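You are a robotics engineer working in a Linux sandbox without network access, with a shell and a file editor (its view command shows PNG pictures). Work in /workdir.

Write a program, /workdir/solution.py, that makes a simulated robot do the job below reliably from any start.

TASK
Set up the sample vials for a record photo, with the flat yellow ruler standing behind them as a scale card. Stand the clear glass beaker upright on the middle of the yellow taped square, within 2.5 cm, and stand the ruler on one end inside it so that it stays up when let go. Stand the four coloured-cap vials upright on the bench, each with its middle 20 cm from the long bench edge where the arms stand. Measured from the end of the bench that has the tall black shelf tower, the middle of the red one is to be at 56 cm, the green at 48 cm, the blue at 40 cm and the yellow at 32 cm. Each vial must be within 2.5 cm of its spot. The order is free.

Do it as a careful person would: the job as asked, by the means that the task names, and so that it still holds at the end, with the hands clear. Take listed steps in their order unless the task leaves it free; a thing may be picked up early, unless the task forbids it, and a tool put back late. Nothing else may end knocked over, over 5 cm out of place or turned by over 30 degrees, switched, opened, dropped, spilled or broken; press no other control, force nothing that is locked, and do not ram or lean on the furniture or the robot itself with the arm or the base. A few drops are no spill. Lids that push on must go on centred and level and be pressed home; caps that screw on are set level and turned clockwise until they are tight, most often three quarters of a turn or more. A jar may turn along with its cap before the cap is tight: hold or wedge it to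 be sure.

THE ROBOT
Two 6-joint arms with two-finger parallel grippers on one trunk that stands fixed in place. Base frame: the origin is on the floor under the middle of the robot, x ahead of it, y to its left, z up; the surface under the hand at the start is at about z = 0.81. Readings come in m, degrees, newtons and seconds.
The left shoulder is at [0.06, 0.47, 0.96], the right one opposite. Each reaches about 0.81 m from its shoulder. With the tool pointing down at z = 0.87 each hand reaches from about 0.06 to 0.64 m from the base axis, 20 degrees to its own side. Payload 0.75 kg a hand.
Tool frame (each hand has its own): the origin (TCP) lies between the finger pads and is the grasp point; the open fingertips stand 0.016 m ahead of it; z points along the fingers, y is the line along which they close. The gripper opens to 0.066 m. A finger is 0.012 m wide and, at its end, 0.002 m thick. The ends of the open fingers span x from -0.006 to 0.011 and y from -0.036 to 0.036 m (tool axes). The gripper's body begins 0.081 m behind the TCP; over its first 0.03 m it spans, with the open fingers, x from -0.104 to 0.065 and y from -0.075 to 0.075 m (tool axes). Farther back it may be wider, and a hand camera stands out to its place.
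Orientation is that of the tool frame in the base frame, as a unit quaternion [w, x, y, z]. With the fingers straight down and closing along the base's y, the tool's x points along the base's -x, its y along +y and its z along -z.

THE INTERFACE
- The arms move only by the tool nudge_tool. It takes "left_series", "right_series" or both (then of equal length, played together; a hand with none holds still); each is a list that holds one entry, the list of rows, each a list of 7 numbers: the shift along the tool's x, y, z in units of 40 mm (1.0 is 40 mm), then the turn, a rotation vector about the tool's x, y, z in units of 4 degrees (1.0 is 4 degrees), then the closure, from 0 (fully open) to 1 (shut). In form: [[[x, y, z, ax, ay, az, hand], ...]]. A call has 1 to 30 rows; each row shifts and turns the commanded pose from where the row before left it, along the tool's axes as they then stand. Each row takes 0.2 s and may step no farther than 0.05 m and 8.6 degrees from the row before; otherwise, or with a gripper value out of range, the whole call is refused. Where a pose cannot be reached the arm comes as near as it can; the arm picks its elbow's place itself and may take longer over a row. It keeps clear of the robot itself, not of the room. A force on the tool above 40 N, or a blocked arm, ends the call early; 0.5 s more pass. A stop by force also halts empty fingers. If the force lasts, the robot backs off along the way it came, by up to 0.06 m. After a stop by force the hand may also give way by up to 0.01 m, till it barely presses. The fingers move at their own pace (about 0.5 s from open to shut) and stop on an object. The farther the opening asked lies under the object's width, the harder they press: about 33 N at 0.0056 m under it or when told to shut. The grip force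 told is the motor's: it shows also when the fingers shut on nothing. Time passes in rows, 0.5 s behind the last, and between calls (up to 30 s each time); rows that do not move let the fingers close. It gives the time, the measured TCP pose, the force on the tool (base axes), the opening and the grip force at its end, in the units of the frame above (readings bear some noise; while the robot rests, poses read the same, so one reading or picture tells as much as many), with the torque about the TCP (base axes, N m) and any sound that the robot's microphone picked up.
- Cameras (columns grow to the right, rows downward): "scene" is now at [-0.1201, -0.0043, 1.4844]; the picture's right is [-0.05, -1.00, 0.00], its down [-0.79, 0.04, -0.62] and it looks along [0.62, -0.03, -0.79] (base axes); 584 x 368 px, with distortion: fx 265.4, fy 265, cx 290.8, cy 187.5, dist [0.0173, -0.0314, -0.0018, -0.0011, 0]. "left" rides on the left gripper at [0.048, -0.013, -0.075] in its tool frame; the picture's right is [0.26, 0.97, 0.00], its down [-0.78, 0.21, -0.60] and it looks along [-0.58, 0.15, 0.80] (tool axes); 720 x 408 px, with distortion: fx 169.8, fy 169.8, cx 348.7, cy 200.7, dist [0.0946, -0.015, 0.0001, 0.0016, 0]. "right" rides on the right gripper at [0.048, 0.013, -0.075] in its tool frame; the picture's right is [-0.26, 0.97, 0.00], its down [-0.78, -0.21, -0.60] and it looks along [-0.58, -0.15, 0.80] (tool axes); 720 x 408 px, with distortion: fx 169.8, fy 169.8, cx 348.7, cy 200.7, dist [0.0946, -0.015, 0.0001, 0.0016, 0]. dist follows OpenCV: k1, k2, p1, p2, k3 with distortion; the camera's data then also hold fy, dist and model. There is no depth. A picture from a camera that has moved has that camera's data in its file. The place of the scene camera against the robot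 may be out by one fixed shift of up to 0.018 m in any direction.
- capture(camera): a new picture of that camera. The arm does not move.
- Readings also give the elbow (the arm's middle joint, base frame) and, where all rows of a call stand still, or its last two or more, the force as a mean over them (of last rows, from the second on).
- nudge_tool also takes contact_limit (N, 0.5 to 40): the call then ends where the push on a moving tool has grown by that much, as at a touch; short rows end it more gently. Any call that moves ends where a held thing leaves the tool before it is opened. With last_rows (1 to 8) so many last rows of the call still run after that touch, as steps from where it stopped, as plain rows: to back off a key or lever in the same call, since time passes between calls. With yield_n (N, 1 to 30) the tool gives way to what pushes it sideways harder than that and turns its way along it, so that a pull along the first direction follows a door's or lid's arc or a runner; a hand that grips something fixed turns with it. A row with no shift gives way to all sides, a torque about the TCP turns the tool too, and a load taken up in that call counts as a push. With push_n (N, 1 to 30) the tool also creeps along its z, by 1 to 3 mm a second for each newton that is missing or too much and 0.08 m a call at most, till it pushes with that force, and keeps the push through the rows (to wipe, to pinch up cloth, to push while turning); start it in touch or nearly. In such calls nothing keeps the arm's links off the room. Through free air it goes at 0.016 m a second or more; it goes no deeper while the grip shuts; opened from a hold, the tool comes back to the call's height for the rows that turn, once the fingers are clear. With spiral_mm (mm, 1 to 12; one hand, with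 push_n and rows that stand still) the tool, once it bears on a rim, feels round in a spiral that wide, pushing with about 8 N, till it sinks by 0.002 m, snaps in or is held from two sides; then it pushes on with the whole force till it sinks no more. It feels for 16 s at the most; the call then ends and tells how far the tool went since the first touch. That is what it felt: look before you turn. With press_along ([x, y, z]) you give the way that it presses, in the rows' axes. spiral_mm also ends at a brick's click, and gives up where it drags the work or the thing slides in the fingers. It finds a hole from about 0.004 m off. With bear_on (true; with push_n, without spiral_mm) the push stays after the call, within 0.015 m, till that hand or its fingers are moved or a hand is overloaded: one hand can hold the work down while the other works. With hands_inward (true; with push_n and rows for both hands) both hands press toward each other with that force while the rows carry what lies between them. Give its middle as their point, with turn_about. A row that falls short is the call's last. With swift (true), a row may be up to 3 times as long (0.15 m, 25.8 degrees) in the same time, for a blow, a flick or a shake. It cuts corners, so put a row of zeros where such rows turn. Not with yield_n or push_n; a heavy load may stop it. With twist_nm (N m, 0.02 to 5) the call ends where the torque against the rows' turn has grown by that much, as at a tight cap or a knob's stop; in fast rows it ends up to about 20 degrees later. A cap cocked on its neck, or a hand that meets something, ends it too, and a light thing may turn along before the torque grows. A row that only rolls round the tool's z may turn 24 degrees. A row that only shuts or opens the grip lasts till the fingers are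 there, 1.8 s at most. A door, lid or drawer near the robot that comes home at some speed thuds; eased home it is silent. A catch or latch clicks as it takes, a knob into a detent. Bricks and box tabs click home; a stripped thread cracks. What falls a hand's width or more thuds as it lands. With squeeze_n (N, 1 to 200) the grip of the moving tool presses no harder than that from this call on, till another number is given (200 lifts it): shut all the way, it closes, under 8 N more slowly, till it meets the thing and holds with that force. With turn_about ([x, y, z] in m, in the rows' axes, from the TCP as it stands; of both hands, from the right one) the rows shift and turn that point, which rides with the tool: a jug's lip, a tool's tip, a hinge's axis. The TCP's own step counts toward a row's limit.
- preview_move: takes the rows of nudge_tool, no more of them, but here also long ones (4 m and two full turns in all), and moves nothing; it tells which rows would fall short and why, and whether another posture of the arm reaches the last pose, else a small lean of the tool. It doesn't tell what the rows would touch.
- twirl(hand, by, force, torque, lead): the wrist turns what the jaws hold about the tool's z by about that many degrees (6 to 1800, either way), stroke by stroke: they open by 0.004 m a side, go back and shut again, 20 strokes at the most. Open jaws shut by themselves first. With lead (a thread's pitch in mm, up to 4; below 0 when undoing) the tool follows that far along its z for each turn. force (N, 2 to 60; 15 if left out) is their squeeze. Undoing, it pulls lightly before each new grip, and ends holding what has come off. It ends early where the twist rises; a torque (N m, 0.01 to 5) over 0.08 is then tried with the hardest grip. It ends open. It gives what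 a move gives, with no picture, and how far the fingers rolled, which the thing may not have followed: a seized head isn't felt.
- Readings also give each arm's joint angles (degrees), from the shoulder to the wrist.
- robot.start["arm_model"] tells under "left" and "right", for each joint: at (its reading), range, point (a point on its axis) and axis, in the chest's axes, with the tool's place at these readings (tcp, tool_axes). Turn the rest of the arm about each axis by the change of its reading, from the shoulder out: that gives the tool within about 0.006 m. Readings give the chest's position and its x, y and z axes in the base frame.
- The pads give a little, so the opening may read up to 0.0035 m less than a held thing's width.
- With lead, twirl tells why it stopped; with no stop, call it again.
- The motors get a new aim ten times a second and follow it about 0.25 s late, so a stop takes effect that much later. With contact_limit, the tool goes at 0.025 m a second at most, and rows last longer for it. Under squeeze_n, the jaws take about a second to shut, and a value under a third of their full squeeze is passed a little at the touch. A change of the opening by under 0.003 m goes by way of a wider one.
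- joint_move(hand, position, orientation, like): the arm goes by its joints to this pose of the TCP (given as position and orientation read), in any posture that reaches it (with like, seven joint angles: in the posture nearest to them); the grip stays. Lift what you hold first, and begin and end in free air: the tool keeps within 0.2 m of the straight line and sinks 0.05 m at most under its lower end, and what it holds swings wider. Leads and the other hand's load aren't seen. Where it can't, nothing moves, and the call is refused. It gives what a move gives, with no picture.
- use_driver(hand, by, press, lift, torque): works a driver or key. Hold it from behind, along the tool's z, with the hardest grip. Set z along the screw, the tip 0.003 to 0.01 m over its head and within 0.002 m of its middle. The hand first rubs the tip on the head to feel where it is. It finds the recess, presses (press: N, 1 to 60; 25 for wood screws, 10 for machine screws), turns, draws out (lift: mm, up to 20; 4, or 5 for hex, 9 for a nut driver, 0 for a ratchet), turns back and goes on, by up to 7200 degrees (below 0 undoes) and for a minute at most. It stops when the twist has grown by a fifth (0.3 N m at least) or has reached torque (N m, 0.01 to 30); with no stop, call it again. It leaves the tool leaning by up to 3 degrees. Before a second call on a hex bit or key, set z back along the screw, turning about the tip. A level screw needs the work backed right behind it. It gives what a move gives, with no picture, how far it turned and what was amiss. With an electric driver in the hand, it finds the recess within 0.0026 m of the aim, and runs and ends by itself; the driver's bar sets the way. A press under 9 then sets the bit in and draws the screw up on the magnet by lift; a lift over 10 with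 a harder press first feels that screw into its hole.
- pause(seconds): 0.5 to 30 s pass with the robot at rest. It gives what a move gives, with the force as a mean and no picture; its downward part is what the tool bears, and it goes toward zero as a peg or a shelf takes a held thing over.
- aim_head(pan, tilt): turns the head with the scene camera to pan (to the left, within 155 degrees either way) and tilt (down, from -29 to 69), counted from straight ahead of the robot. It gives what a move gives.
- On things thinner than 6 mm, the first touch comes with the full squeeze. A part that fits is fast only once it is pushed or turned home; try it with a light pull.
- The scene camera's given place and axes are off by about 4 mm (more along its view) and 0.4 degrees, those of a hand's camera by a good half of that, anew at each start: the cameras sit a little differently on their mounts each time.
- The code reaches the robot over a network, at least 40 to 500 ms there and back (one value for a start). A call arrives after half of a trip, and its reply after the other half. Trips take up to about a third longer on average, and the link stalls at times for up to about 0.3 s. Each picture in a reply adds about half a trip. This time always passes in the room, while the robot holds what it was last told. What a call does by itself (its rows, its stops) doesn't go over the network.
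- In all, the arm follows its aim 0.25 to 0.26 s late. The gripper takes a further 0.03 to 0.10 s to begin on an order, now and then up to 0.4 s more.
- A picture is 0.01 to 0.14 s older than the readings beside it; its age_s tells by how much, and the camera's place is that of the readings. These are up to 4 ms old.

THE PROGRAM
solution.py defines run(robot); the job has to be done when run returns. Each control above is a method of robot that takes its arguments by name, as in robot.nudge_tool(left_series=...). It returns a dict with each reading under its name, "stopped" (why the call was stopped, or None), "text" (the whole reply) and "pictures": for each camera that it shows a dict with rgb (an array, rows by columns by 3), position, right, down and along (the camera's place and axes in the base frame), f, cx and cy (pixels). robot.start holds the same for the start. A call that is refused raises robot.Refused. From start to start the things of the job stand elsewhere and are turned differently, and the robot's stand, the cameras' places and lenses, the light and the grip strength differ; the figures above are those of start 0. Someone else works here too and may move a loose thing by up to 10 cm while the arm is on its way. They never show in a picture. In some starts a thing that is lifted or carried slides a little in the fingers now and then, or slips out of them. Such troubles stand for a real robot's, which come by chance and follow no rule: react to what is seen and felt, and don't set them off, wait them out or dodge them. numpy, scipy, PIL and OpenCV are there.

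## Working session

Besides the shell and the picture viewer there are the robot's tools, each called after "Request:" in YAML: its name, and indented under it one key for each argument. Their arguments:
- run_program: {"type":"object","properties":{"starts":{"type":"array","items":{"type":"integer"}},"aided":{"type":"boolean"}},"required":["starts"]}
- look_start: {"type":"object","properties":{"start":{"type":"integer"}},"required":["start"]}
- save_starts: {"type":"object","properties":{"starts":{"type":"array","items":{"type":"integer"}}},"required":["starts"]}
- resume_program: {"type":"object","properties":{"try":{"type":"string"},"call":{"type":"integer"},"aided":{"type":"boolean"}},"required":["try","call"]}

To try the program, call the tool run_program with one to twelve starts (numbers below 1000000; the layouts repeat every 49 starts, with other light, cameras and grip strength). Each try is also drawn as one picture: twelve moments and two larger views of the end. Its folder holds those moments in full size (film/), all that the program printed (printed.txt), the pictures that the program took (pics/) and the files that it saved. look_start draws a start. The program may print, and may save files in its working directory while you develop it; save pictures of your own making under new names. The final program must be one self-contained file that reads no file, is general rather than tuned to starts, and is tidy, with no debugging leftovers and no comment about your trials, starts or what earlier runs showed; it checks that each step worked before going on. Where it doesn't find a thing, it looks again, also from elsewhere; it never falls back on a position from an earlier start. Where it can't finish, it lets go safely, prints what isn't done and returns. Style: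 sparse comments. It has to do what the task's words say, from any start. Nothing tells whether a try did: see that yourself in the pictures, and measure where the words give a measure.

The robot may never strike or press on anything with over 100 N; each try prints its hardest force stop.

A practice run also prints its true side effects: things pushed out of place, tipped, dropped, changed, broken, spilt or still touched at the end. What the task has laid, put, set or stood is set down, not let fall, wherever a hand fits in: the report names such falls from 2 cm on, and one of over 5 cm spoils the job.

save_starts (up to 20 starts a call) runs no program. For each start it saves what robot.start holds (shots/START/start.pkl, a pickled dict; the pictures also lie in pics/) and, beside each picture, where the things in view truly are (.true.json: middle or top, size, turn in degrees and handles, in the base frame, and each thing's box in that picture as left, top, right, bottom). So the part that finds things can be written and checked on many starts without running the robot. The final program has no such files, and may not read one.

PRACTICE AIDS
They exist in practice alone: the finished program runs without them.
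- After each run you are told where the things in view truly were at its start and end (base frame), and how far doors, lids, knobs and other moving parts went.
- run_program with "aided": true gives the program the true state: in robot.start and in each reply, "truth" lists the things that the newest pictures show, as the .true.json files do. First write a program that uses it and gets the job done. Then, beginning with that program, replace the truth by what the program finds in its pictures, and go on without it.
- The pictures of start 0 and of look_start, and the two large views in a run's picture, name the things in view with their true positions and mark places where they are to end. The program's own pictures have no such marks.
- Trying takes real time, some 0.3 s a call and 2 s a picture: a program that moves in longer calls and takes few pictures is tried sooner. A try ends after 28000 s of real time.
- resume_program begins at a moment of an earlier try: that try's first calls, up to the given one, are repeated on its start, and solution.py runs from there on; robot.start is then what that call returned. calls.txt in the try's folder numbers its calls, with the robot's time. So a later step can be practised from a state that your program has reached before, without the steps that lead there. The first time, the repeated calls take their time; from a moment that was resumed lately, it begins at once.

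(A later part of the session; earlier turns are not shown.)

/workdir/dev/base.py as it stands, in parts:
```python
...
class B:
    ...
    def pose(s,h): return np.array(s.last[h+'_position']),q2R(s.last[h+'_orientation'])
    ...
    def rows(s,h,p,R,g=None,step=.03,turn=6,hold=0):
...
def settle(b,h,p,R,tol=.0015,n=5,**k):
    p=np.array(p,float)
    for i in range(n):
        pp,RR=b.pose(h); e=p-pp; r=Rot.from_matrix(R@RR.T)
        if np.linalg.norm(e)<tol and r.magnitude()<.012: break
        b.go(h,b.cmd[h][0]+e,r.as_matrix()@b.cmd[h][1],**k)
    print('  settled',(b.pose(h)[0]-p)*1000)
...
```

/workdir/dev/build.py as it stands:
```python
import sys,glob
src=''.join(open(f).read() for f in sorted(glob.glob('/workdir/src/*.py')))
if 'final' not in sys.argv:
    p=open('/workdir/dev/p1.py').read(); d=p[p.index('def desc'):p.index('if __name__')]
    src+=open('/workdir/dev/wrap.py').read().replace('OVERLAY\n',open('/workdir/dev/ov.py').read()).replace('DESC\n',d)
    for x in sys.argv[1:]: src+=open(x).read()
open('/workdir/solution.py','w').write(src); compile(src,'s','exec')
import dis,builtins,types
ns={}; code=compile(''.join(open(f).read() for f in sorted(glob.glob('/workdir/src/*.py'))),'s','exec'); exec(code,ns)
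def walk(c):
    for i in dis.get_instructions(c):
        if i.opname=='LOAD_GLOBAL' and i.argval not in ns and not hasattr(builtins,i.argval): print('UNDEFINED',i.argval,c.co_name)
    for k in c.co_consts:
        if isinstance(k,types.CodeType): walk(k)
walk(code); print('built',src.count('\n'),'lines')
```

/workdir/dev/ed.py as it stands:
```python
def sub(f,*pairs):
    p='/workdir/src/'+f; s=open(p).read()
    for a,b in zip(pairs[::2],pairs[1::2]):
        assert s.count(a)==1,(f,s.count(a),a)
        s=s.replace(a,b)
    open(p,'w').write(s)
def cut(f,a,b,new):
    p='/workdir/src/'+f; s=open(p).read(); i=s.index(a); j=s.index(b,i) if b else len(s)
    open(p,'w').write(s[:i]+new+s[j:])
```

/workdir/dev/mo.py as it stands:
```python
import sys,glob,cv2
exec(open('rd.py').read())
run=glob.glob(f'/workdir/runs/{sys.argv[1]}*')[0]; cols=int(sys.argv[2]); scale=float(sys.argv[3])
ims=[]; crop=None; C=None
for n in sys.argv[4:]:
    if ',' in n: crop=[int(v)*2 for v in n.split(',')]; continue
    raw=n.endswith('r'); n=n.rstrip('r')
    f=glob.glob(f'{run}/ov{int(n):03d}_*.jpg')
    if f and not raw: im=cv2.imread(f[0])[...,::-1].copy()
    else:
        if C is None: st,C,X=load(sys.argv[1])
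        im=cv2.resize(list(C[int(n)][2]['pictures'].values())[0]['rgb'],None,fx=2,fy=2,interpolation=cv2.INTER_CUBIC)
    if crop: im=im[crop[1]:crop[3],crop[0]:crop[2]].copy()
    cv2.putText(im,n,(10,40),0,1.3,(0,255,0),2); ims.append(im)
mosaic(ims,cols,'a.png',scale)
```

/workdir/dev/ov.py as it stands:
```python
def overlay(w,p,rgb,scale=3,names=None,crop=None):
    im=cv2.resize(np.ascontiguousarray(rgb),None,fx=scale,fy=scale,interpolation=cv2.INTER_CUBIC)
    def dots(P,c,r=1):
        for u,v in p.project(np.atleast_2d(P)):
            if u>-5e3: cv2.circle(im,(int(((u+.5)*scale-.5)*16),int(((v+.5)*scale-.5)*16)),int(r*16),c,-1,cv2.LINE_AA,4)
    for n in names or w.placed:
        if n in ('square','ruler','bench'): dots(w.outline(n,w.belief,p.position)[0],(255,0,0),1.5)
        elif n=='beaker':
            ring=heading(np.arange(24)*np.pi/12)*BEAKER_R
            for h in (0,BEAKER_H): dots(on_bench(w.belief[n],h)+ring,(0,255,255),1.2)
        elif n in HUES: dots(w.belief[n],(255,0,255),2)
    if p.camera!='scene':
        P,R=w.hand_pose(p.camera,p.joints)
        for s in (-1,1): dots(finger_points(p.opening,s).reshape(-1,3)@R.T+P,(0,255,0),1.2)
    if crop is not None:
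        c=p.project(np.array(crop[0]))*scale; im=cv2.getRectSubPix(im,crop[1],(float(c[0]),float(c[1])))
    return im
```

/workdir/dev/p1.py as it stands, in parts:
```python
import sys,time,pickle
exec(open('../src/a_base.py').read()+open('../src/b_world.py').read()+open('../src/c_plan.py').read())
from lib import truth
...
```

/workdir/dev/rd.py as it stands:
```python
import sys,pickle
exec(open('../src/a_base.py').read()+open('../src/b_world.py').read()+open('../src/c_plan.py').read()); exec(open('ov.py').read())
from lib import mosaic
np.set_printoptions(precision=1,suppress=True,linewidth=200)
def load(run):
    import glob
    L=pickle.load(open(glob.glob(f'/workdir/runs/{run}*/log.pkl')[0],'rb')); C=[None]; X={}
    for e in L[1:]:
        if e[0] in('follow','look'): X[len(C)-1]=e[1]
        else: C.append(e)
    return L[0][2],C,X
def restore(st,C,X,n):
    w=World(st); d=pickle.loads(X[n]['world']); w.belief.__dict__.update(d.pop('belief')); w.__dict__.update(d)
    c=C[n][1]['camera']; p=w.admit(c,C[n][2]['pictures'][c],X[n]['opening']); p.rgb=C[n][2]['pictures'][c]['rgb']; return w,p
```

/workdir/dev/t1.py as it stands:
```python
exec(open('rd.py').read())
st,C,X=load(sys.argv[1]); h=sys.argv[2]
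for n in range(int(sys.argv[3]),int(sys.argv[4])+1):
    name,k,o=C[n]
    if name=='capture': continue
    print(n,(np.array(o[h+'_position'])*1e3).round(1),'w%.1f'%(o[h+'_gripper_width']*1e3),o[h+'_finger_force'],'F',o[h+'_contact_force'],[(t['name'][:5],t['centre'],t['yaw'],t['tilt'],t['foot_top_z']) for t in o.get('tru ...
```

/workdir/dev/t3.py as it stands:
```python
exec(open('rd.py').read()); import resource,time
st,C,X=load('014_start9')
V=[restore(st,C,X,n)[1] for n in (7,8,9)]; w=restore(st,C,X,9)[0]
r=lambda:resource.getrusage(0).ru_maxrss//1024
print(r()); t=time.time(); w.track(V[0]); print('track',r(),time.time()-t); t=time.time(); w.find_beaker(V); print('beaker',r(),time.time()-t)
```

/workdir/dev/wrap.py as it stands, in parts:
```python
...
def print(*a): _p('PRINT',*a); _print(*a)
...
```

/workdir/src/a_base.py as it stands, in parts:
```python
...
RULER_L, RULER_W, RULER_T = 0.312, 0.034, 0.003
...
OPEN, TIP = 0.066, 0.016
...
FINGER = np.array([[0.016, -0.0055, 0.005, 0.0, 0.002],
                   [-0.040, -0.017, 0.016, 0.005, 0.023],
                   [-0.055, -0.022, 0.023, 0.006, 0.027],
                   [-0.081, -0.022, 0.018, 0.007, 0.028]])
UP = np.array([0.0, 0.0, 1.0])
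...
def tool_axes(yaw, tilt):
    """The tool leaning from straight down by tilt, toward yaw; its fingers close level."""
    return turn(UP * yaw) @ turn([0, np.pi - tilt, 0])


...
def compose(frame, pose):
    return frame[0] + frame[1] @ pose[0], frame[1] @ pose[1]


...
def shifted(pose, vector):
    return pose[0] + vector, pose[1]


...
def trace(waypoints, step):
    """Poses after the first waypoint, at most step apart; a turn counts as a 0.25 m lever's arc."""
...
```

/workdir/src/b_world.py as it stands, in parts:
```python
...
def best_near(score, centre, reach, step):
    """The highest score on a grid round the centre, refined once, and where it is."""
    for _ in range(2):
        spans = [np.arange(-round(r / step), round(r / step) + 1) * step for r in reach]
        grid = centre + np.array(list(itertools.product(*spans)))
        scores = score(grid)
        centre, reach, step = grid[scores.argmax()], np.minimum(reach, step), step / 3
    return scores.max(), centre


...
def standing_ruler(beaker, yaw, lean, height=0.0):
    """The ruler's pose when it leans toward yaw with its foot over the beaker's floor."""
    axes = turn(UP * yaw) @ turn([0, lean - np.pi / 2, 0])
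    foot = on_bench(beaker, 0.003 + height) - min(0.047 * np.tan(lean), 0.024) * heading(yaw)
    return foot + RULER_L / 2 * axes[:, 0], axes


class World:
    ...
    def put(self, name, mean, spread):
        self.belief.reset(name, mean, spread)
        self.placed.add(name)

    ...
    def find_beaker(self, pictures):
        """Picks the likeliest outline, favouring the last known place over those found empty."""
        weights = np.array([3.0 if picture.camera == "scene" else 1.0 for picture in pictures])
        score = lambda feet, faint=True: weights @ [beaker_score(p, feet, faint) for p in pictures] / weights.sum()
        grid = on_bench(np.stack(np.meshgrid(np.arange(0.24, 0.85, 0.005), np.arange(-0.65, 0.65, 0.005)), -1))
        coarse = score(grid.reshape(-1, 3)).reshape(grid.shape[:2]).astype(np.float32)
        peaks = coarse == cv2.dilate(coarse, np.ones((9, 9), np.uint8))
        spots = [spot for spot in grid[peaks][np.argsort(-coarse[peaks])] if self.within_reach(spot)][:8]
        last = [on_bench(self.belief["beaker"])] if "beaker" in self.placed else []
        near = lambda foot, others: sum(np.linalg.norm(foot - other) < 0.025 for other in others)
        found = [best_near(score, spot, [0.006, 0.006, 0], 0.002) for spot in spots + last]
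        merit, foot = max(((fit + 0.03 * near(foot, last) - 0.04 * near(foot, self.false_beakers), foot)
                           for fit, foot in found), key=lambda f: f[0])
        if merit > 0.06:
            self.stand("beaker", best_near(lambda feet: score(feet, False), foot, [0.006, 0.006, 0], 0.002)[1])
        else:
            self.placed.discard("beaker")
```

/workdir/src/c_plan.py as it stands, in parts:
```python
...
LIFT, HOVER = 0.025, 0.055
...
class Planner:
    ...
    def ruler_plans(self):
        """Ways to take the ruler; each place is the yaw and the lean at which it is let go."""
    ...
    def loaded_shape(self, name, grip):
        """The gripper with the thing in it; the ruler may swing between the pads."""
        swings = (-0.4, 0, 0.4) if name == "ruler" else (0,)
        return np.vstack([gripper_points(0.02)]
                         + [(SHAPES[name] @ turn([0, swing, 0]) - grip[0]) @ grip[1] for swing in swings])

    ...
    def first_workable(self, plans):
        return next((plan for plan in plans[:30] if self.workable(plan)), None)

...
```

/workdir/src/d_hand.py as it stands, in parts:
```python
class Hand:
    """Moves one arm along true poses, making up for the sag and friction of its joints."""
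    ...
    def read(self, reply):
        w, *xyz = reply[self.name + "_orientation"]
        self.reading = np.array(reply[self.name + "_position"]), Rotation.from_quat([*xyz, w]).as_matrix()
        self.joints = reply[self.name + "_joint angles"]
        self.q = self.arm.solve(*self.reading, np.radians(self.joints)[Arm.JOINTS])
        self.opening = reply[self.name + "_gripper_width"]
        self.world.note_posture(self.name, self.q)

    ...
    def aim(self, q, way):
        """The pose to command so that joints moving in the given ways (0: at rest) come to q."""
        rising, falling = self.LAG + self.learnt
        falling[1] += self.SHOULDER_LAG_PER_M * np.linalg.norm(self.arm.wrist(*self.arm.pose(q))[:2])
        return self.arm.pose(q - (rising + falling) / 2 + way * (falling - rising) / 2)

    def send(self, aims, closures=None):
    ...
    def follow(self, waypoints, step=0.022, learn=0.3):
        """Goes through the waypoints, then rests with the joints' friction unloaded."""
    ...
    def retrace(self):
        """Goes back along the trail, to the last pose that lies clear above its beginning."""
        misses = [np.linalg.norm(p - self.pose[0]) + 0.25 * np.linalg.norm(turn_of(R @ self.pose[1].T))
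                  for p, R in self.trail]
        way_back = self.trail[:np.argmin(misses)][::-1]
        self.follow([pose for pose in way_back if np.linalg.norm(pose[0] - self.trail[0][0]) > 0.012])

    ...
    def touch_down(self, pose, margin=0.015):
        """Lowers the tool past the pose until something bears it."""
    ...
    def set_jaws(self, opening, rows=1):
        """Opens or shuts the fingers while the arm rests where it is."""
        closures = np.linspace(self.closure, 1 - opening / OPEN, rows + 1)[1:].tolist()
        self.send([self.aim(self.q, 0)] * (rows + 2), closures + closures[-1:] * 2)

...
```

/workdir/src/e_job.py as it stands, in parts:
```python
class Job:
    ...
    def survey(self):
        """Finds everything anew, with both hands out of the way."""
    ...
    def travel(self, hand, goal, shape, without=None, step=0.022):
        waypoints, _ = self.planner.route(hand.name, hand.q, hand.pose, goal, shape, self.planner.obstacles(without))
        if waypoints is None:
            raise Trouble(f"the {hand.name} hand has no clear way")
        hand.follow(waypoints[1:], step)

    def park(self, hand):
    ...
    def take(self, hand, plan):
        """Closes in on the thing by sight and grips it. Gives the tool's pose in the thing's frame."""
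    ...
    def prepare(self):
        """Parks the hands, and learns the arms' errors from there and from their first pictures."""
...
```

```bash
cd /workdir/dev; python3 - <<'E'
from ed import *
sub('b_world.py','coarse = score(grid.reshape(-1, 3)).reshape(grid.shape[:2]).astype(np.float32)','coarse = np.array([score(row) for row in grid], np.float32)',
'        scores = score(grid)\n','        scores = np.concatenate([score(part) for part in np.array_split(grid, len(grid) // 300 + 1)])\n')
E
python3 t3.py; cat > t4.py <<'E'
import glob,re,sys
for d in sorted(glob.glob('/workdir/runs/0[1-9][0-9]*')):
    if int(d.split('/')[-1][:3])<int(sys.argv[1]): continue
    L=open(d+'/trace.txt').read().split('\n')
    for i,l in enumerate(L):
        if l.startswith('PLAN ru'):
            out=[]
            for m in L[i+1:]:
                if m.startswith(('PLAN','SURVEY')): break
                if '(0.005, 0.0)' in m: out.append('td%.0f'%float(re.search(r'err \[(.*?)\]',m)[1].split()[2]))
                if 'jaws 0.0 ' in m: out.append('grip '+' '.join(m.split()[5:7])+' z'+m.split()[-1].strip(']'))
                if m.startswith('PRINT'): out.append(m[13:45])
                t=re.search(r'T ruler\[.*?\]t(\d+)',m)
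                if t and (not out or out[-1]!='t'+t[1]): out.append('t'+t[1])
            print(d.split('/')[-1],l.split()[1],l.split()[3],' '.join(out))
E
python3 t4.py 10
```

```text
236
track 236 0.09513211250305176
beaker 236 1.902256965637207
011_start0 ru:r t8 td8 grip 32.9 32.4 z829.4 t78 td9 t60
011_start11 ru:r t0 td5 grip 32.8 29.2 z825.3 t78 td9 t62
011_start2 ru:l t8 td6 grip 32.8 32.6 z826.5 t78 td7 t60
011_start5 ru:l t0 td6 grip 33.0 21.7 z826.3 t79 t78 td8 t61
012_start1 ru:l t16 td10 grip 33.2 19.8 z the left arm was stopped: stoppe
012_start1 ru:l t16 td10 grip 33.1 19.9 z830.6 t78 t77 td8 t61
012_start16 ru:l t8 td4 grip 32.8 32.8 z824.7 t78 td6 t60
012_start3 ru:r t16 td8 grip 32.9 26.5 z830.7 t52 it is not in the hand as it was td6
012_start3 ru:r t16 td8 grip 32.7 26.4 z829.9 t77 t78 td7 t61
012_start4 ru:r t8 td9 grip 32.7 31.8 z t78 td12 t60
012_start6 ru:l t8 td10 grip 33.2 26.3 z830.6 t78 td7 t60
012_start7 ru:l t8 td8 grip 32.7 32.5 z828.9 t77 t78 td10 t62
014_start10 ru:l t8 td11 grip 33.1 23.9 z833.1 t77 t78 td7 t60
014_start14 ru:r t16 td11 grip 32.9 23.9 z832.5 the right arm was stopped: stopp
014_start14 ru:r t16 td11 grip 33.1 24.0 z831.9 the right arm was stopped: stopp
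014_start14 ru:r t16 td11 grip 33.2 23.9 z t77 t78 td-3 td-1 td1 td1 the right hand felt nothing bene t180
014_start15 ru:l t8 td3 td8 grip 32.8 28.8 z824.7 t77 t78 td8 t62
014_start17 ru:l t8 td6 grip 32.9 26.6 z826.4 t78 td7 t61
014_start18 ru:l t8 td7 grip 32.8 32.3 z827.7 t78 t77 td8 t60
014_start19 ru:l t8 td6 grip 33.0 25.4 z826.5 t78 td10 t61
014_start9 ru:r t8 td2 td6 grip 32.8 33.0 z823.7 t78 td10 t61
```

```bash
cd /workdir/dev; cat > x3.py <<'E'

def _exp(self):
    global ruler_grips
    self.prepare(); w=self.world; setj=Hand.set_jaws
    for tilt,press in [(0,0),(8,0),(12,0),(16,0),(8,1),(16,1),(-8,0),(4,0)]:
        self.survey()
        if 'ruler' not in w.placed: break
        def ruler_grips():
            t=np.radians(tilt); axes = tool_axes(0.0, t)
            yield 0, ((FINGER[0, 2] * abs(np.sin(t)) - RULER_T / 2) * UP - TIP * axes[:, 2], axes)
        sq=w.belief['square'][:2].copy(); real=w.belief['beaker'].copy(); w.put('beaker',sq,[1e-3]*2)
        plan=self.planner.first_workable(self.planner.ruler_plans()); w.put('beaker',real,[4e-3]*2)
        if not plan: print(tilt,'no plan'); continue
        hand=self.hands[plan.hand]
        def sj(s,o,rows=1):
            if o or not press: return setj(s,o,rows)
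            cl=np.linspace(s.closure,1,rows+1)[1:].tolist(); s.send([shifted(s.aim(s.q,0),-0.008*UP)]*(rows+2),cl+cl[-1:]*2)
        Hand.set_jaws=sj; out=[]
        try:
            grip=self.take(hand,plan); out.append('w%.1f'%(hand.opening*1e3))
            hand.follow([shifted(hand.pose,HOVER*UP)],0.008)
            down=compose(standing_ruler(sq-[0.02,0],plan.place[0],0.14,-0.003),grip)
            self.travel(hand,shifted(down,.03*UP),self.planner.loaded_shape('ruler',grip),'ruler',0.018)
            hand.settle(shifted(down,.015*UP),0.003); n=len(hand.trail)
            def rel():
                t=[t for t in _S['last']['truth'] if t['name']=='ruler'][0]; return t['centre'][2]-_S['last'][hand.name+'_position'][2],t['tilt'],t['foot_top_z'][0]
            r0=rel()
            for d in (0.0,0.006,0.012,0.018,0.024):
                tg=shifted(down,-d*UP); hand.follow([tg],0.005,0.0); r=rel()
                out.append('e%.0f/s%.0f/t%d/F%.0f'%((hand.pose[0][2]-tg[0][2])*1e3,(r[0]-r0[0])*1e3,r[1],_S['last'][hand.name+'_contact_force'][2]))
                if r[0]-r0[0]>.005: break
            hand.trail=hand.trail[:n]; hand.retrace(); hand.touch_down(hand.trail[0],0.03)
        except self.mishaps as t: out.append(str(t)[:70])
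        print(tilt,press,*out)
        with contextlib.suppress(*self.mishaps):
            hand.set_jaws(.056,5); hand.follow([shifted(hand.pose,HOVER*UP)],0.008)
        w.placed.discard('ruler'); self.park(hand)
Job.run=_exp
E
python3 build.py x3.py
```

```text
built 1624 lines
```

Request:
run_program:
  starts: [5,14,10]
  aided: true

```text
start 5: the program ran to its end; ended at 616 s after 239 calls; force stops 0; side effects: none; picture: runs/015_start5/film.png
truly, at the start (base frame, m): sample vial middle [0.399, 0.301, 0.833], turned -89.0 degrees; black bench top [0.588, 0.265, 0.81], turned -90.0 degrees; sample vial middle [0.483, 0.277, 0.833], turned -168.0 degrees; lab beaker middle [0.579, -0.147, 0.857], turned -131.0 degrees; yellow taped square top [0.542, 0.09, 0.81], turned -90.0 degrees; ruler middle [0.33, 0.094, 0.811], turned 85.0 degrees; sample vial middle [0.396, -0.155, 0.833], turned -166.0 degrees; sample vial middle [0.458, -0.157, 0.833], turned -140.0 degrees; microplate lid middle [0.588, 0.24, 0.823], turned -90.0 degrees
truly, at the end (base frame, m): sample vial middle [0.399, 0.301, 0.833], turned -89.0 degrees; black bench top [0.588, 0.265, 0.81], turned -90.0 degrees; sample vial middle [0.483, 0.277, 0.833], turned -168.0 degrees; lab beaker middle [0.579, -0.147, 0.857], turned -131.0 degrees; yellow taped square top [0.542, 0.09, 0.81], turned -90.0 degrees; ruler middle [0.294, 0.046, 0.811], turned 79.0 degrees; sample vial middle [0.396, -0.155, 0.833], turned -166.0 degrees; sample vial middle [0.458, -0.157, 0.833], turned -140.0 degrees; vial rack middle [0.601, 0.41, 0.824], turned -90.0 degrees; microplate lid middle [0.588, 0.24, 0.823], turned -90.0 degrees; microplate middle [0.588, 0.24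, 0.817], turned -90.0 degrees; microplate middle [0.596, 0.585, 0.817], turned -88.0 degrees
truly, parts that move: front clamp jaw slides from -1 (shut) to 3 (open) mm: -1.1 at the start, -1.1 to -1.1 on the way, -1.1 at the end; rear clamp jaw slides from -1 (shut) to 3 (open) mm: -1.1 at the start, -1.1 to -1.1 on the way, -1.1 at the end
0 0 w33.0 e1/s1/t82/F-2 e7/s1/t82/F-0 e13/s1/t82/F4 e19/s2/t82/F4 e23/s2/t81/F7
8 0 w33.1 e1/s0/t82/F-1 e7/s1/t82/F0 e13/s1/t82/F5 e18/s1/t82/F6 e24/s1/t82/F8
12 0 w33.0 e1/s0/t83/F-1 e7/s0/t83/F3 e13/s0/t83/F3 e18/s1/t82/F9 e24/s2/t82/F8
16 0 it is not where it was
8 1 w32.7 e3/s1/t82/F-0 e8/s1/t81/F1 e14/s1/t81/F5 e20/s1/t81/F8 e25/s2/t80/F10
16 1 w32.8 e3/s1/t81/F1 e8/s0/t81/F1 e14/s1/t81/F4 e17/s4/t80/F4 e22/s5/t80/F9
-8 0 w32.7 e0/s-0/t82/F-1 e6/s0/t82/F1 e11/s-1/t82/F2 e17/s0/t81/F6 e22/s1/t81/F6
4 0 w33.0 e-0/s1/t82/F-2 e5/s1/t82/F1 e11/s1/t82/F4 e17/s1/t82/F6 e23/s1/t81/F5

start 14: the program ran to its end; ended at 486 s after 190 calls; force stops 0; side effects: none; picture: runs/015_start14/film.png
truly, at the start (base frame, m): sample vial middle [0.424, 0.185, 0.833], turned 17.0 degrees; black bench top [0.588, 0.165, 0.81], turned -90.0 degrees; sample vial middle [0.487, 0.149, 0.833], turned 153.0 degrees; lab beaker middle [0.601, -0.265, 0.857], turned 146.0 degrees; yellow taped square top [0.542, -0.01, 0.81], turned -90.0 degrees; ruler middle [0.328, 0.019, 0.811], turned -105.0 degrees; sample vial middle [0.385, -0.295, 0.833], turned 115.0 degrees; sample vial middle [0.458, -0.267, 0.833], turned -27.0 degrees; microplate lid middle [0.585, 0.14, 0.823], turned -90.0 degrees; microplate middle [0.585, 0.14, 0.817], turned -90.0 degrees
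truly, at the end (base frame, m): sample vial middle [0.424, 0.185, 0.833], turned 17.0 degrees; black bench top [0.588, 0.165, 0.81], turned -90.0 degrees; sample vial middle [0.487, 0.149, 0.833], turned 153.0 degrees; lab beaker middle [0.601, -0.265, 0.857], turned 146.0 degrees; yellow taped square top [0.542, -0.01, 0.81], turned -90.0 degrees; ruler middle [0.524, -0.025, 0.811], turned -156.0 degrees; sample vial middle [0.385, -0.295, 0.833], turned 115.0 degrees; sample vial middle [0.458, -0.267, 0.833], turned -27.0 degrees; microplate middle [0.593, 0.485, 0.817], turned -88.0 degrees; vial rack middle [0.598, 0.31, 0.824], turned -90.0 degrees; twenty gram test weight middle [0.593, 0.626, 0.827], turned -90.0 degrees
truly, parts that move: front clamp jaw slides from -1 (shut) to 3 (open) mm: -1.1 at the start, -1.1 to -1.1 on the way, -1.1 at the end; rear clamp jaw slides from -1 (shut) to 3 (open) mm: -1.1 at the start, -1.1 to -1.1 on the way, -1.1 at the end
0 0 w32.9 e6/s-0/t81/F2 e12/s0/t81/F1 e18/s0/t80/F3 e23/s1/t80/F6 e29/s0/t79/F10
8 0 w32.9 e8/s0/t82/F1 e13/s1/t82/F1 e19/s1/t81/F6 e25/s1/t81/F7 e30/s1/t81/F10
12 0 w32.8 e7/s0/t83/F1 e13/s1/t83/F1 e19/s1/t83/F6 e24/s1/t83/F8 e30/s1/t82/F11
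16 0 w32.9 e8/s0/t82/F0 e14/s-0/t82/F2 e20/s0/t82/F7 e25/s1/t81/F10 e31/s1/t80/F10
8 1 w33.0 e6/s1/t81/F2 e11/s1/t81/F3 e17/s1/t80/F2 e23/s2/t80/F5 e28/s2/t80/F8
16 1 w32.9 e4/s5/t80/F-1 e2/s13/t79/F-2 the right arm was stopped: stopped in row 13 (right hand): the held th
-8 no plan
4 no plan

start 10: the program ran to its end; ended at 635 s after 258 calls; force stops 0; side effects: none; picture: runs/015_start10/film.png
truly, at the start (base frame, m): sample vial middle [0.386, 0.19, 0.833], turned -63.0 degrees; black bench top [0.588, 0.165, 0.81], turned -90.0 degrees; sample vial middle [0.467, 0.155, 0.833], turned -49.0 degrees; lab beaker middle [0.553, -0.153, 0.857], turned -179.0 degrees; yellow taped square top [0.542, -0.01, 0.81], turned -90.0 degrees; ruler middle [0.321, 0.059, 0.811], turned 92.0 degrees; sample vial middle [0.367, -0.282, 0.833], turned -25.0 degrees; sample vial middle [0.434, -0.265, 0.833], turned 99.0 degrees; microplate lid middle [0.542, 0.104, 0.823], turned -90.0 degrees; microplate middle [0.542, 0.104, 0.817], turned -90.0 degrees; vial rack middle [0.555, 0.274, 0.824], turned -90.0 degrees
truly, at the end (base frame, m): sample vial middle [0.386, 0.19, 0.833], turned -63.0 degrees; black bench top [0.588, 0.165, 0.81], turned -90.0 degrees; sample vial middle [0.467, 0.155, 0.833], turned -49.0 degrees; lab beaker middle [0.553, -0.153, 0.857], turned -179.0 degrees; yellow taped square top [0.542, -0.01, 0.81], turned -90.0 degrees; ruler middle [0.346, 0.12, 0.811], turned 88.0 degrees; sample vial middle [0.367, -0.282, 0.833], turned -25.0 degrees; sample vial middle [0.434, -0.265, 0.833], turned 99.0 degrees; microplate middle [0.55, 0.449, 0.817], turned -88.0 degrees; vial rack middle [0.555, 0.274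, 0.824], turned -90.0 degrees; fifty gram test weight middle [0.55, 0.621, 0.831], turned -90.0 degrees; test weight stand middle [0.55, 0.624, 0.818], turned -90.0 degrees; hundred gram test weight middle [0.55, 0.656, 0.835], turned -90.0 degrees
truly, parts that move: front clamp jaw slides from -1 (shut) to 3 (open) mm: -1.1 at the start, -1.1 to -1.1 on the way, -1.1 at the end; rear clamp jaw slides from -1 (shut) to 3 (open) mm: -1.1 at the start, -1.1 to -1.1 on the way, -1.1 at the end; clamp valve turns from 0 (shut) to 90 (open) degrees: 0 at the start, 0 to 0 on the way, 0 at the end
0 0 w33.2 e-1/s4/t42/F-1 e0/s4/t40/F-2 e-0/s6/t38/F-1
8 0 w33.0 e9/s-0/t81/F0 e15/s0/t82/F2 e20/s1/t81/F6 e26/s1/t81/F6 e31/s1/t80/F11
12 0 w32.9 e10/s1/t82/F2 e16/s0/t82/F5 e22/s2/t82/F5 e27/s1/t81/F10 e33/s2/t81/F9
16 0 w33.0 e10/s0/t81/F-1 e16/s1/t81/F4 e21/s1/t81/F7 e27/s2/t81/F9 e32/s2/t80/F11
8 1 w33.2 e9/s0/t80/F1 e15/s1/t80/F3 e21/s1/t80/F6 e27/s1/t80/F8 e31/s2/t79/F9
16 1 w32.7 e11/s1/t80/F1 e17/s1/t81/F4 e22/s2/t79/F6 e28/s2/t80/F7 e33/s2/t79/F14
-8 0 w32.7 e9/s1/t81/F1 e15/s1/t81/F3 e21/s2/t81/F4 e26/s3/t80/F7 e32/s4/t80/F9
4 0 w32.9 e10/s0/t81/F3 e15/s1/t81/F4 e21/s1/t81/F7 e27/s2/t81/F9 e32/s2/t80/F10
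```

```bash
cd /workdir/dev; cat > t5.py <<'E'
exec(open('rd.py').read())
for run in sys.argv[1:]:
    st,C,X=load(run); print(run)
    for n in range(1,len(C)-3):
        name,k,o=C[n]
        if name!='nudge_tool': continue
        key=list(k)[0]; h=key.split('_')[0]; rows=k[key][0]
        if rows[0][6]<.5 and rows[-1][6]==1 and o[h+'_gripper_width']>.025:
            T=lambda m:[t for t in C[m][2]['truth'] if t['name']=='ruler'][0]
            f=lambda m:'%s t%d %s w%.1f'%((np.array(T(m)['centre'])*1e3).round().astype(int),T(m)['tilt'],(np.array(T(m)['foot_top_z'])*1e3-810).round().astype(int),C[m][2][h+'_gripper_width']*1e3)
            q=o[h+'_orientation']; R=Rotation.from_quat([*q[1:],q[0]]).as_matrix()
            z=lambda m:C[m][2][h+'_position'][2]*1e3
            print(n,h[0],'tilt %.0f roll %.1f'%(np.degrees(np.arcsin(-R[2,0])),np.degrees(np.arcsin(R[2,1]))),'z %.1f %.1f'%(z(n-1),z(n)),'|',f(n-1),'|',f(n),'|',f(n+1),'dz %.1f'%(z(n+1)-z(n)-(T(n+1)['centre'][2]-T(n)['centre'][2])*1e3),'| t',T(n+2)['tilt'],T(n+3)['tilt'])
E
python3 t5.py 015_start10 015_start14 015_start5 014_start14 014_start10 014_start9
```

```text
015_start10
19 l tilt 5 roll -0.2 z 829.1 829.3 | [314 116 811] t0 [0 3] w56.9 | [316 116 811] t0 [0 3] w33.2 | [317 115 867] t0 [55 60] w33.2 dz 0.7 | t 56 54
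48 l tilt 12 roll 0.5 z 831.3 831.4 | [319 117 811] t0 [0 3] w56.3 | [323 117 812] t0 [0 3] w33.0 | [324 115 866] t0 [55 58] w33.0 dz 0.9 | t 53 80
79 l tilt 16 roll 0.7 z 832.0 832.5 | [326 117 811] t0 [0 3] w56.4 | [328 118 812] t0 [0 3] w32.9 | [328 119 867] t1 [55 59] w32.9 dz 0.0 | t 53 81
114 l tilt 19 roll 0.4 z 833.0 833.4 | [330 119 811] t0 [0 3] w56.7 | [332 119 812] t0 [0 4] w33.0 | [332 118 866] t0 [54 58] w33.0 dz 0.7 | t 52 81
146 l tilt 12 roll 0.8 z 830.8 831.3 | [333 119 811] t0 [0 3] w57.3 | [335 117 812] t1 [0 4] w33.2 | [334 119 867] t1 [55 60] w32.9 dz 0.6 | t 48 80
177 l tilt 20 roll 1.7 z 832.7 833.3 | [335 119 811] t0 [0 3] w57.6 | [339 117 812] t1 [0 4] w32.7 | [340 115 867] t1 [55 59] w32.7 dz 0.5 | t 47 80
210 l tilt -4 roll -0.3 z 826.9 827.4 | [339 120 811] t0 [0 3] w56.4 | [341 121 812] t0 [0 4] w32.7 | [341 122 870] t0 [58 61] w32.7 dz -0.3 | t 81 81
241 l tilt 7 roll -0.0 z 829.5 830.0 | [346 120 811] t0 [0 3] w57.0 | [345 121 812] t0 [0 4] w32.9 | [346 119 868] t0 [56 59] w32.9 dz 0.1 | t 49 81
015_start14
19 l tilt -2 roll 0.9 z 825.9 826.6 | [328  19 811] t0 [0 3] w57.2 | [330  19 812] t0 [1 4] w32.9 | [330  19 869] t0 [58 61] w32.9 dz 0.0 | t 81 81
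50 r tilt 10 roll -2.3 z 826.8 827.2 | [330  16 811] t0 [0 3] w56.0 | [333  15 812] t0 [0 3] w32.9 | [334  16 869] t0 [57 62] w32.9 dz 0.4 | t 65 82
80 r tilt 13 roll -2.2 z 827.1 827.3 | [332  15 811] t0 [0 3] w56.2 | [335  14 812] t0 [0 3] w32.8 | [336  15 870] t0 [58 62] w32.8 dz 0.5 | t 66 83
110 r tilt 18 roll -2.5 z 828.1 828.2 | [335  17 811] t0 [0 3] w56.0 | [338  16 812] t0 [0 3] w32.9 | [339  16 867] t0 [55 59] w32.9 dz 0.5 | t 66 82
141 l tilt 7 roll 1.7 z 825.8 825.8 | [338  19 811] t0 [0 3] w56.7 | [341  16 812] t1 [0 3] w33.0 | [343  15 869] t1 [57 61] w33.0 dz 0.3 | t 37 80
172 r tilt 19 roll -2.5 z 827.9 828.3 | [340  17 811] t0 [0 3] w56.1 | [343  17 811] t0 [0 3] w32.9 | [344  16 869] t0 [56 62] w32.9 dz -0.5 | t 65 81
015_start5
19 l tilt -4 roll 3.9 z 824.5 824.3 | [330  94 811] t0 [0 3] w56.9 | [333  93 812] t0 [0 3] w33.0 | [333  93 870] t0 [58 63] w33.0 dz 1.1 | t 82 82
50 l tilt 4 roll 3.5 z 823.7 823.9 | [330  94 811] t0 [0 3] w56.6 | [333  93 812] t0 [0 3] w33.1 | [332  93 867] t1 [55 59] w33.1 dz 0.2 | t 29 82
81 l tilt 8 roll 3.1 z 822.9 823.1 | [332  92 811] t0 [0 3] w57.0 | [336  91 812] t0 [0 3] w33.0 | [336  92 867] t0 [56 59] w33.0 dz 0.6 | t 20 82
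129 l tilt 4 roll 4.2 z 823.2 823.9 | [279  52 811] t0 [0 3] w56.8 | [284  51 811] t0 [0 3] w32.7 | [284  52 868] t0 [56 60] w32.7 dz -0.9 | t 81 81
159 l tilt 13 roll 3.5 z 822.2 823.0 | [283  53 811] t0 [0 3] w56.6 | [288  51 811] t0 [0 3] w32.8 | [289  52 866] t0 [54 58] w32.8 dz -0.8 | t 20 81
190 l tilt -12 roll 4.6 z 826.2 826.3 | [286  48 811] t0 [0 3] w56.2 | [290  47 812] t0 [0 3] w32.7 | [290  47 868] t0 [55 60] w32.7 dz 0.3 | t 82 82
222 l tilt -0 roll 3.5 z 823.7 823.8 | [290  47 811] t0 [0 3] w57.0 | [294  46 812] t0 [0 3] w33.0 | [293  48 869] t0 [57 60] w33.0 dz 0.3 | t 80 82
014_start14
68 r tilt 17 roll -2.0 z 828.1 828.5 | [328  19 811] t0 [0 3] w55.9 | [331  18 812] t0 [0 3] w32.9 | [330  17 811] t0 [0 3] w0.2 dz 45.7 | t 0 0
88 r tilt 18 roll -1.9 z 827.9 827.9 | [330  17 811] t0 [0 3] w55.0 | [332  17 812] t0 [0 3] w33.1 | [332  15 811] t0 [0 3] w0.0 dz 53.8 | t 0 0
109 r tilt 18 roll -2.0 z 827.9 827.9 | [332  15 811] t0 [0 3] w55.4 | [334  14 812] t0 [0 3] w33.2 | [335  14 862] t0 [50 54] w32.9 dz 0.7 | t 77 77
014_start10
44 l tilt 12 roll 0.1 z 831.6 833.3 | [321  59 811] t0 [0 3] w56.9 | [323  58 813] t0 [1 4] w33.1 | [325  56 870] t0 [57 62] w33.1 dz 0.4 | t 77 77
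014_start9
43 r tilt 11 roll 5.2 z 830.3 830.9 | [341  -8 811] t0 [0 3] w55.4 | [341  -8 812] t0 [0 4] w32.8 | [341  -8 870] t0 [57 62] w32.8 dz -0.2 | t 78 78
```

```bash
cd /workdir/dev; python3 t1.py 015_start10 left 19 27 ruler; python3 t1.py 015_start10 left 49 53 ruler; python3 t1.py 015_start14 right 172 182 ruler; python3 - <<'E'
exec(open('rd.py').read())
for run,ns in (('014_start14',(69,89,123)),('015_start14',(178,179,180,181))):
    st,C,X=load(run)
    for n in ns: print(n,[l[:300] for l in C[n][2]['text'].split('\n') if not l.startswith(('left','right','chest','head','time'))])
E
```

```text
19 [313.5  49.3 829.3] w33.2 25.0 F [5.8, -11.3, 0.5] [('ruler', [0.316, 0.116, 0.811], 93.0, 0, [0.81, 0.813])]
20 [314.1  47.8 886. ] w33.2 24.8 F [5.4, -6.6, -0.6] [('ruler', [0.317, 0.115, 0.867], 93.0, 0, [0.865, 0.87])]
21 [515.6  -8.1 987.1] w32.6 24.1 F [-8.5, 12.6, 5.1] [('ruler', [0.504, -0.007, 0.94], 154.0, 56, [0.81, 1.07])]
22 [515.   -7.3 985.2] w32.9 24.7 F [2.0, -3.0, -2.6] [('ruler', [0.503, -0.006, 0.938], 155.0, 54, [0.81, 1.066])]
23 [513.9  -5.9 966.9] w32.9 24.8 F [3.4, -5.2, -4.0] [('ruler', [0.496, -0.002, 0.925], 155.0, 47, [0.81, 1.04])]
24 [514.1  -7.8 971.9] w32.9 24.8 F [3.3, -4.2, -2.6] [('ruler', [0.496, -0.004, 0.93], 155.0, 47, [0.813, 1.046])]
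25 [514.   -7.5 955.2] w32.9 24.7 F [-5.4, 7.0, -1.2] [('ruler', [0.493, -0.003, 0.917], 155.0, 42, [0.811, 1.023])]
26 [515.6  -5.7 949.7] w32.9 24.4 F [-4.9, 8.0, -1.9] [('ruler', [0.494, -0.001, 0.912], 155.0, 40, [0.81, 1.015])]
27 [515.3  -6.1 943.6] w32.9 24.1 F [-6.8, 7.5, -1.1] [('ruler', [0.492, -0.001, 0.908], 155.0, 38, [0.81, 1.006])]
49 [320.  107.2 886.3] w33.0 25.1 F [0.0, -0.5, -0.2] [('ruler', [0.324, 0.115, 0.866], 91.0, 0, [0.865, 0.868])]
50 [477.5  10.5 965.6] w33.0 24.6 F [0.9, -1.5, 4.6] [('ruler', [0.495, 0.004, 0.955], 155.0, 53, [0.83, 1.08])]
51 [517.8  -4.9 975.3] w33.0 25.0 F [-5.0, 5.6, -2.8] [('ruler', [0.534, -0.02, 0.977], 153.0, 80, [0.823, 1.132])]
52 [517.4  -3.  965.1] w33.0 24.5 F [-1.8, 2.4, -1.4] [('ruler', [0.534, -0.018, 0.968], 154.0, 81, [0.813, 1.122])]
53 [517.3  -3.2 961.2] w33.0 24.5 F [6.3, -7.0, 0.2] [('ruler', [0.533, -0.019, 0.964], 154.0, 81, [0.81, 1.119])]
172 [342.1  23.1 828.3] w32.9 23.4 F [-0.6, -0.7, 2.2] [('ruler', [0.343, 0.017, 0.811], -105.0, 0, [0.81, 0.813])]
173 [342.7  22.5 885.8] w32.9 23.9 F [4.0, 7.5, 0.2] [('ruler', [0.344, 0.016, 0.869], -105.0, 0, [0.866, 0.872])]
174 [492.3  -9.  972.8] w32.9 24.3 F [-8.7, -11.2, 3.5] [('ruler', [0.518, -0.008, 0.97], -157.0, 65, [0.828, 1.111])]
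175 [513.5  -2.2 982.1] w32.9 24.1 F [0.7, 0.2, -1.9] [('ruler', [0.539, 0.0, 0.984], -158.0, 81, [0.83, 1.139])]
176 [512.6  -4.2 966.2] w32.9 23.6 F [-7.3, -7.8, -1.3] [('ruler', [0.538, -0.002, 0.969], -159.0, 81, [0.814, 1.123])]
177 [513.   -1.5 956.6] w32.9 24.3 F [3.3, 5.7, -0.6] [('ruler', [0.539, 0.001, 0.964], -157.0, 80, [0.81, 1.118])]
178 [512.8  -2.1 947.9] w32.9 23.7 F [1.8, 3.9, -2.5] [('ruler', [0.54, 0.002, 0.964], -157.0, 79, [0.81, 1.117])]
179 [476.3 -13.1 976.4] w0.1 18.6 F [1.0, 0.2, 5.5] [('ruler', [0.524, -0.025, 0.811], -156.0, 0, [0.81, 0.813])]
180 [476.5 -12.9 978. ] w56.0 0.1 F [2.3, 3.4, -3.4] [('ruler', [0.524, -0.025, 0.811], -156.0, 0, [0.81, 0.813])]
181 [ 477.4  -10.6 1041. ] w56.0 0.1 F [7.4, 8.5, -0.3] [('ruler', [0.524, -0.025, 0.811], -156.0, 0, [0.81, 0.813])]
182 [ 304.8 -411.1 1070.7] w56.0 0.2 F [5.1, -4.8, 0.6] [('ruler', [0.524, -0.025, 0.811], -156.0, 0, [0.81, 0.813])]
69 ['stopped in row 8 (right hand): the held thing left the tool; the commanded pose is now the measured one']
89 ['stopped in row 12 (right hand): the held thing left the tool; the commanded pose is now the measured one']
123 ['heard: thud', 'stopped in row 22 (right hand): the held thing left the tool; the commanded pose is now the measured one']
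178 []
179 ['stopped in row 13 (right hand): the held thing left the tool; the commanded pose is now the measured one']
180 []
181 []
```

```bash
cd /workdir/dev; awk '/PLAN re/{f=1} f' ../runs/014_start14/trace.txt | grep "SURVEY\|PLAN\|see scene sq" | cut -c1-200 | head -14; ls ../runs/014_start14/ov2[0-4]* | xargs -n1 basename | tr '\n' ' '
```

```text
PLAN re:l c0.0 t20 y0 r406 y0 r458
  #221 see scene sq1.0 ru1.0 be1.0 re1.0 gr1.0 bl1.0
SURVEY t=502 bea[551.  -7.] ben[ 236. -445.] blu[445. -47.] gre[441.  33.] red[441. 113.] rul[ 628. -122.  812.] squ[548. -13.] yel[ 440. -124.] ruler [ 3.4 -0.   0. ] benchyaw -0.6
PLAN NONE
  #227 see scene sq1.0 ru1.0 be1.0 re1.0 ye0.0 gr1.0 bl1.0
SURVEY t=517 bea[551.  -7.] ben[ 236. -445.] blu[445. -47.] gre[441.  33.] red[441. 113.] rul[ 628. -122.  812.] squ[547. -13.] yel[ 440. -126.] ruler [ 3.7 -0.   0. ] benchyaw -0.6
PLAN NONE
  #240 see scene sq1.0 ru1.0 be1.0 re1.0 ye0.0 gr1.0 bl1.0
SURVEY t=544 bea[552.  -7.] ben[ 236. -445.] blu[445. -47.] gre[441.  33.] red[441. 113.] rul[ 627. -122.  812.] squ[547. -13.] yel[452. -72.]L ruler [ 3.6  0.  -0. ] benchyaw -0.6
PLAN ye:r c5.7 t20 y31 r486 y140 r479
  #257 see scene sq1.0 ru1.0 be1.0 re1.0 ye1.0 gr1.0 bl1.0
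SURVEY t=590 bea[550.  -6.] ben[ 236. -445.] blu[445. -47.] gre[441.  33.] red[440. 113.] rul[ 627. -122.  812.] squ[547. -13.] yel[ 470. -213.]L ruler [ 3.5 -0.   0. ] benchyaw -0.5
PLAN ye:r c2.1 t34 y75 r521 y-24 r359
  #267 see scene sq1.0 ru1.0 be1.0 re1.0 ye1.0 gr1.0 bl1.0
ov200_left.jpg ov202_left.jpg ov205_left.jpg ov208_left.jpg ov213_left.jpg ov221_scene.jpg ov222_right.jpg ov223_left.jpg ov227_scene.jpg ov228_right.jpg ov229_left.jpg ov240_scene.jpg ov241_right.jpg ov242_left.jpg 
```

```bash
cd /workdir/dev; python3 mo.py 014_start14 3 1.3 150,100,400,240 221 227 240 200,40,520,260 222 241 242
```

```text
(no output)
```

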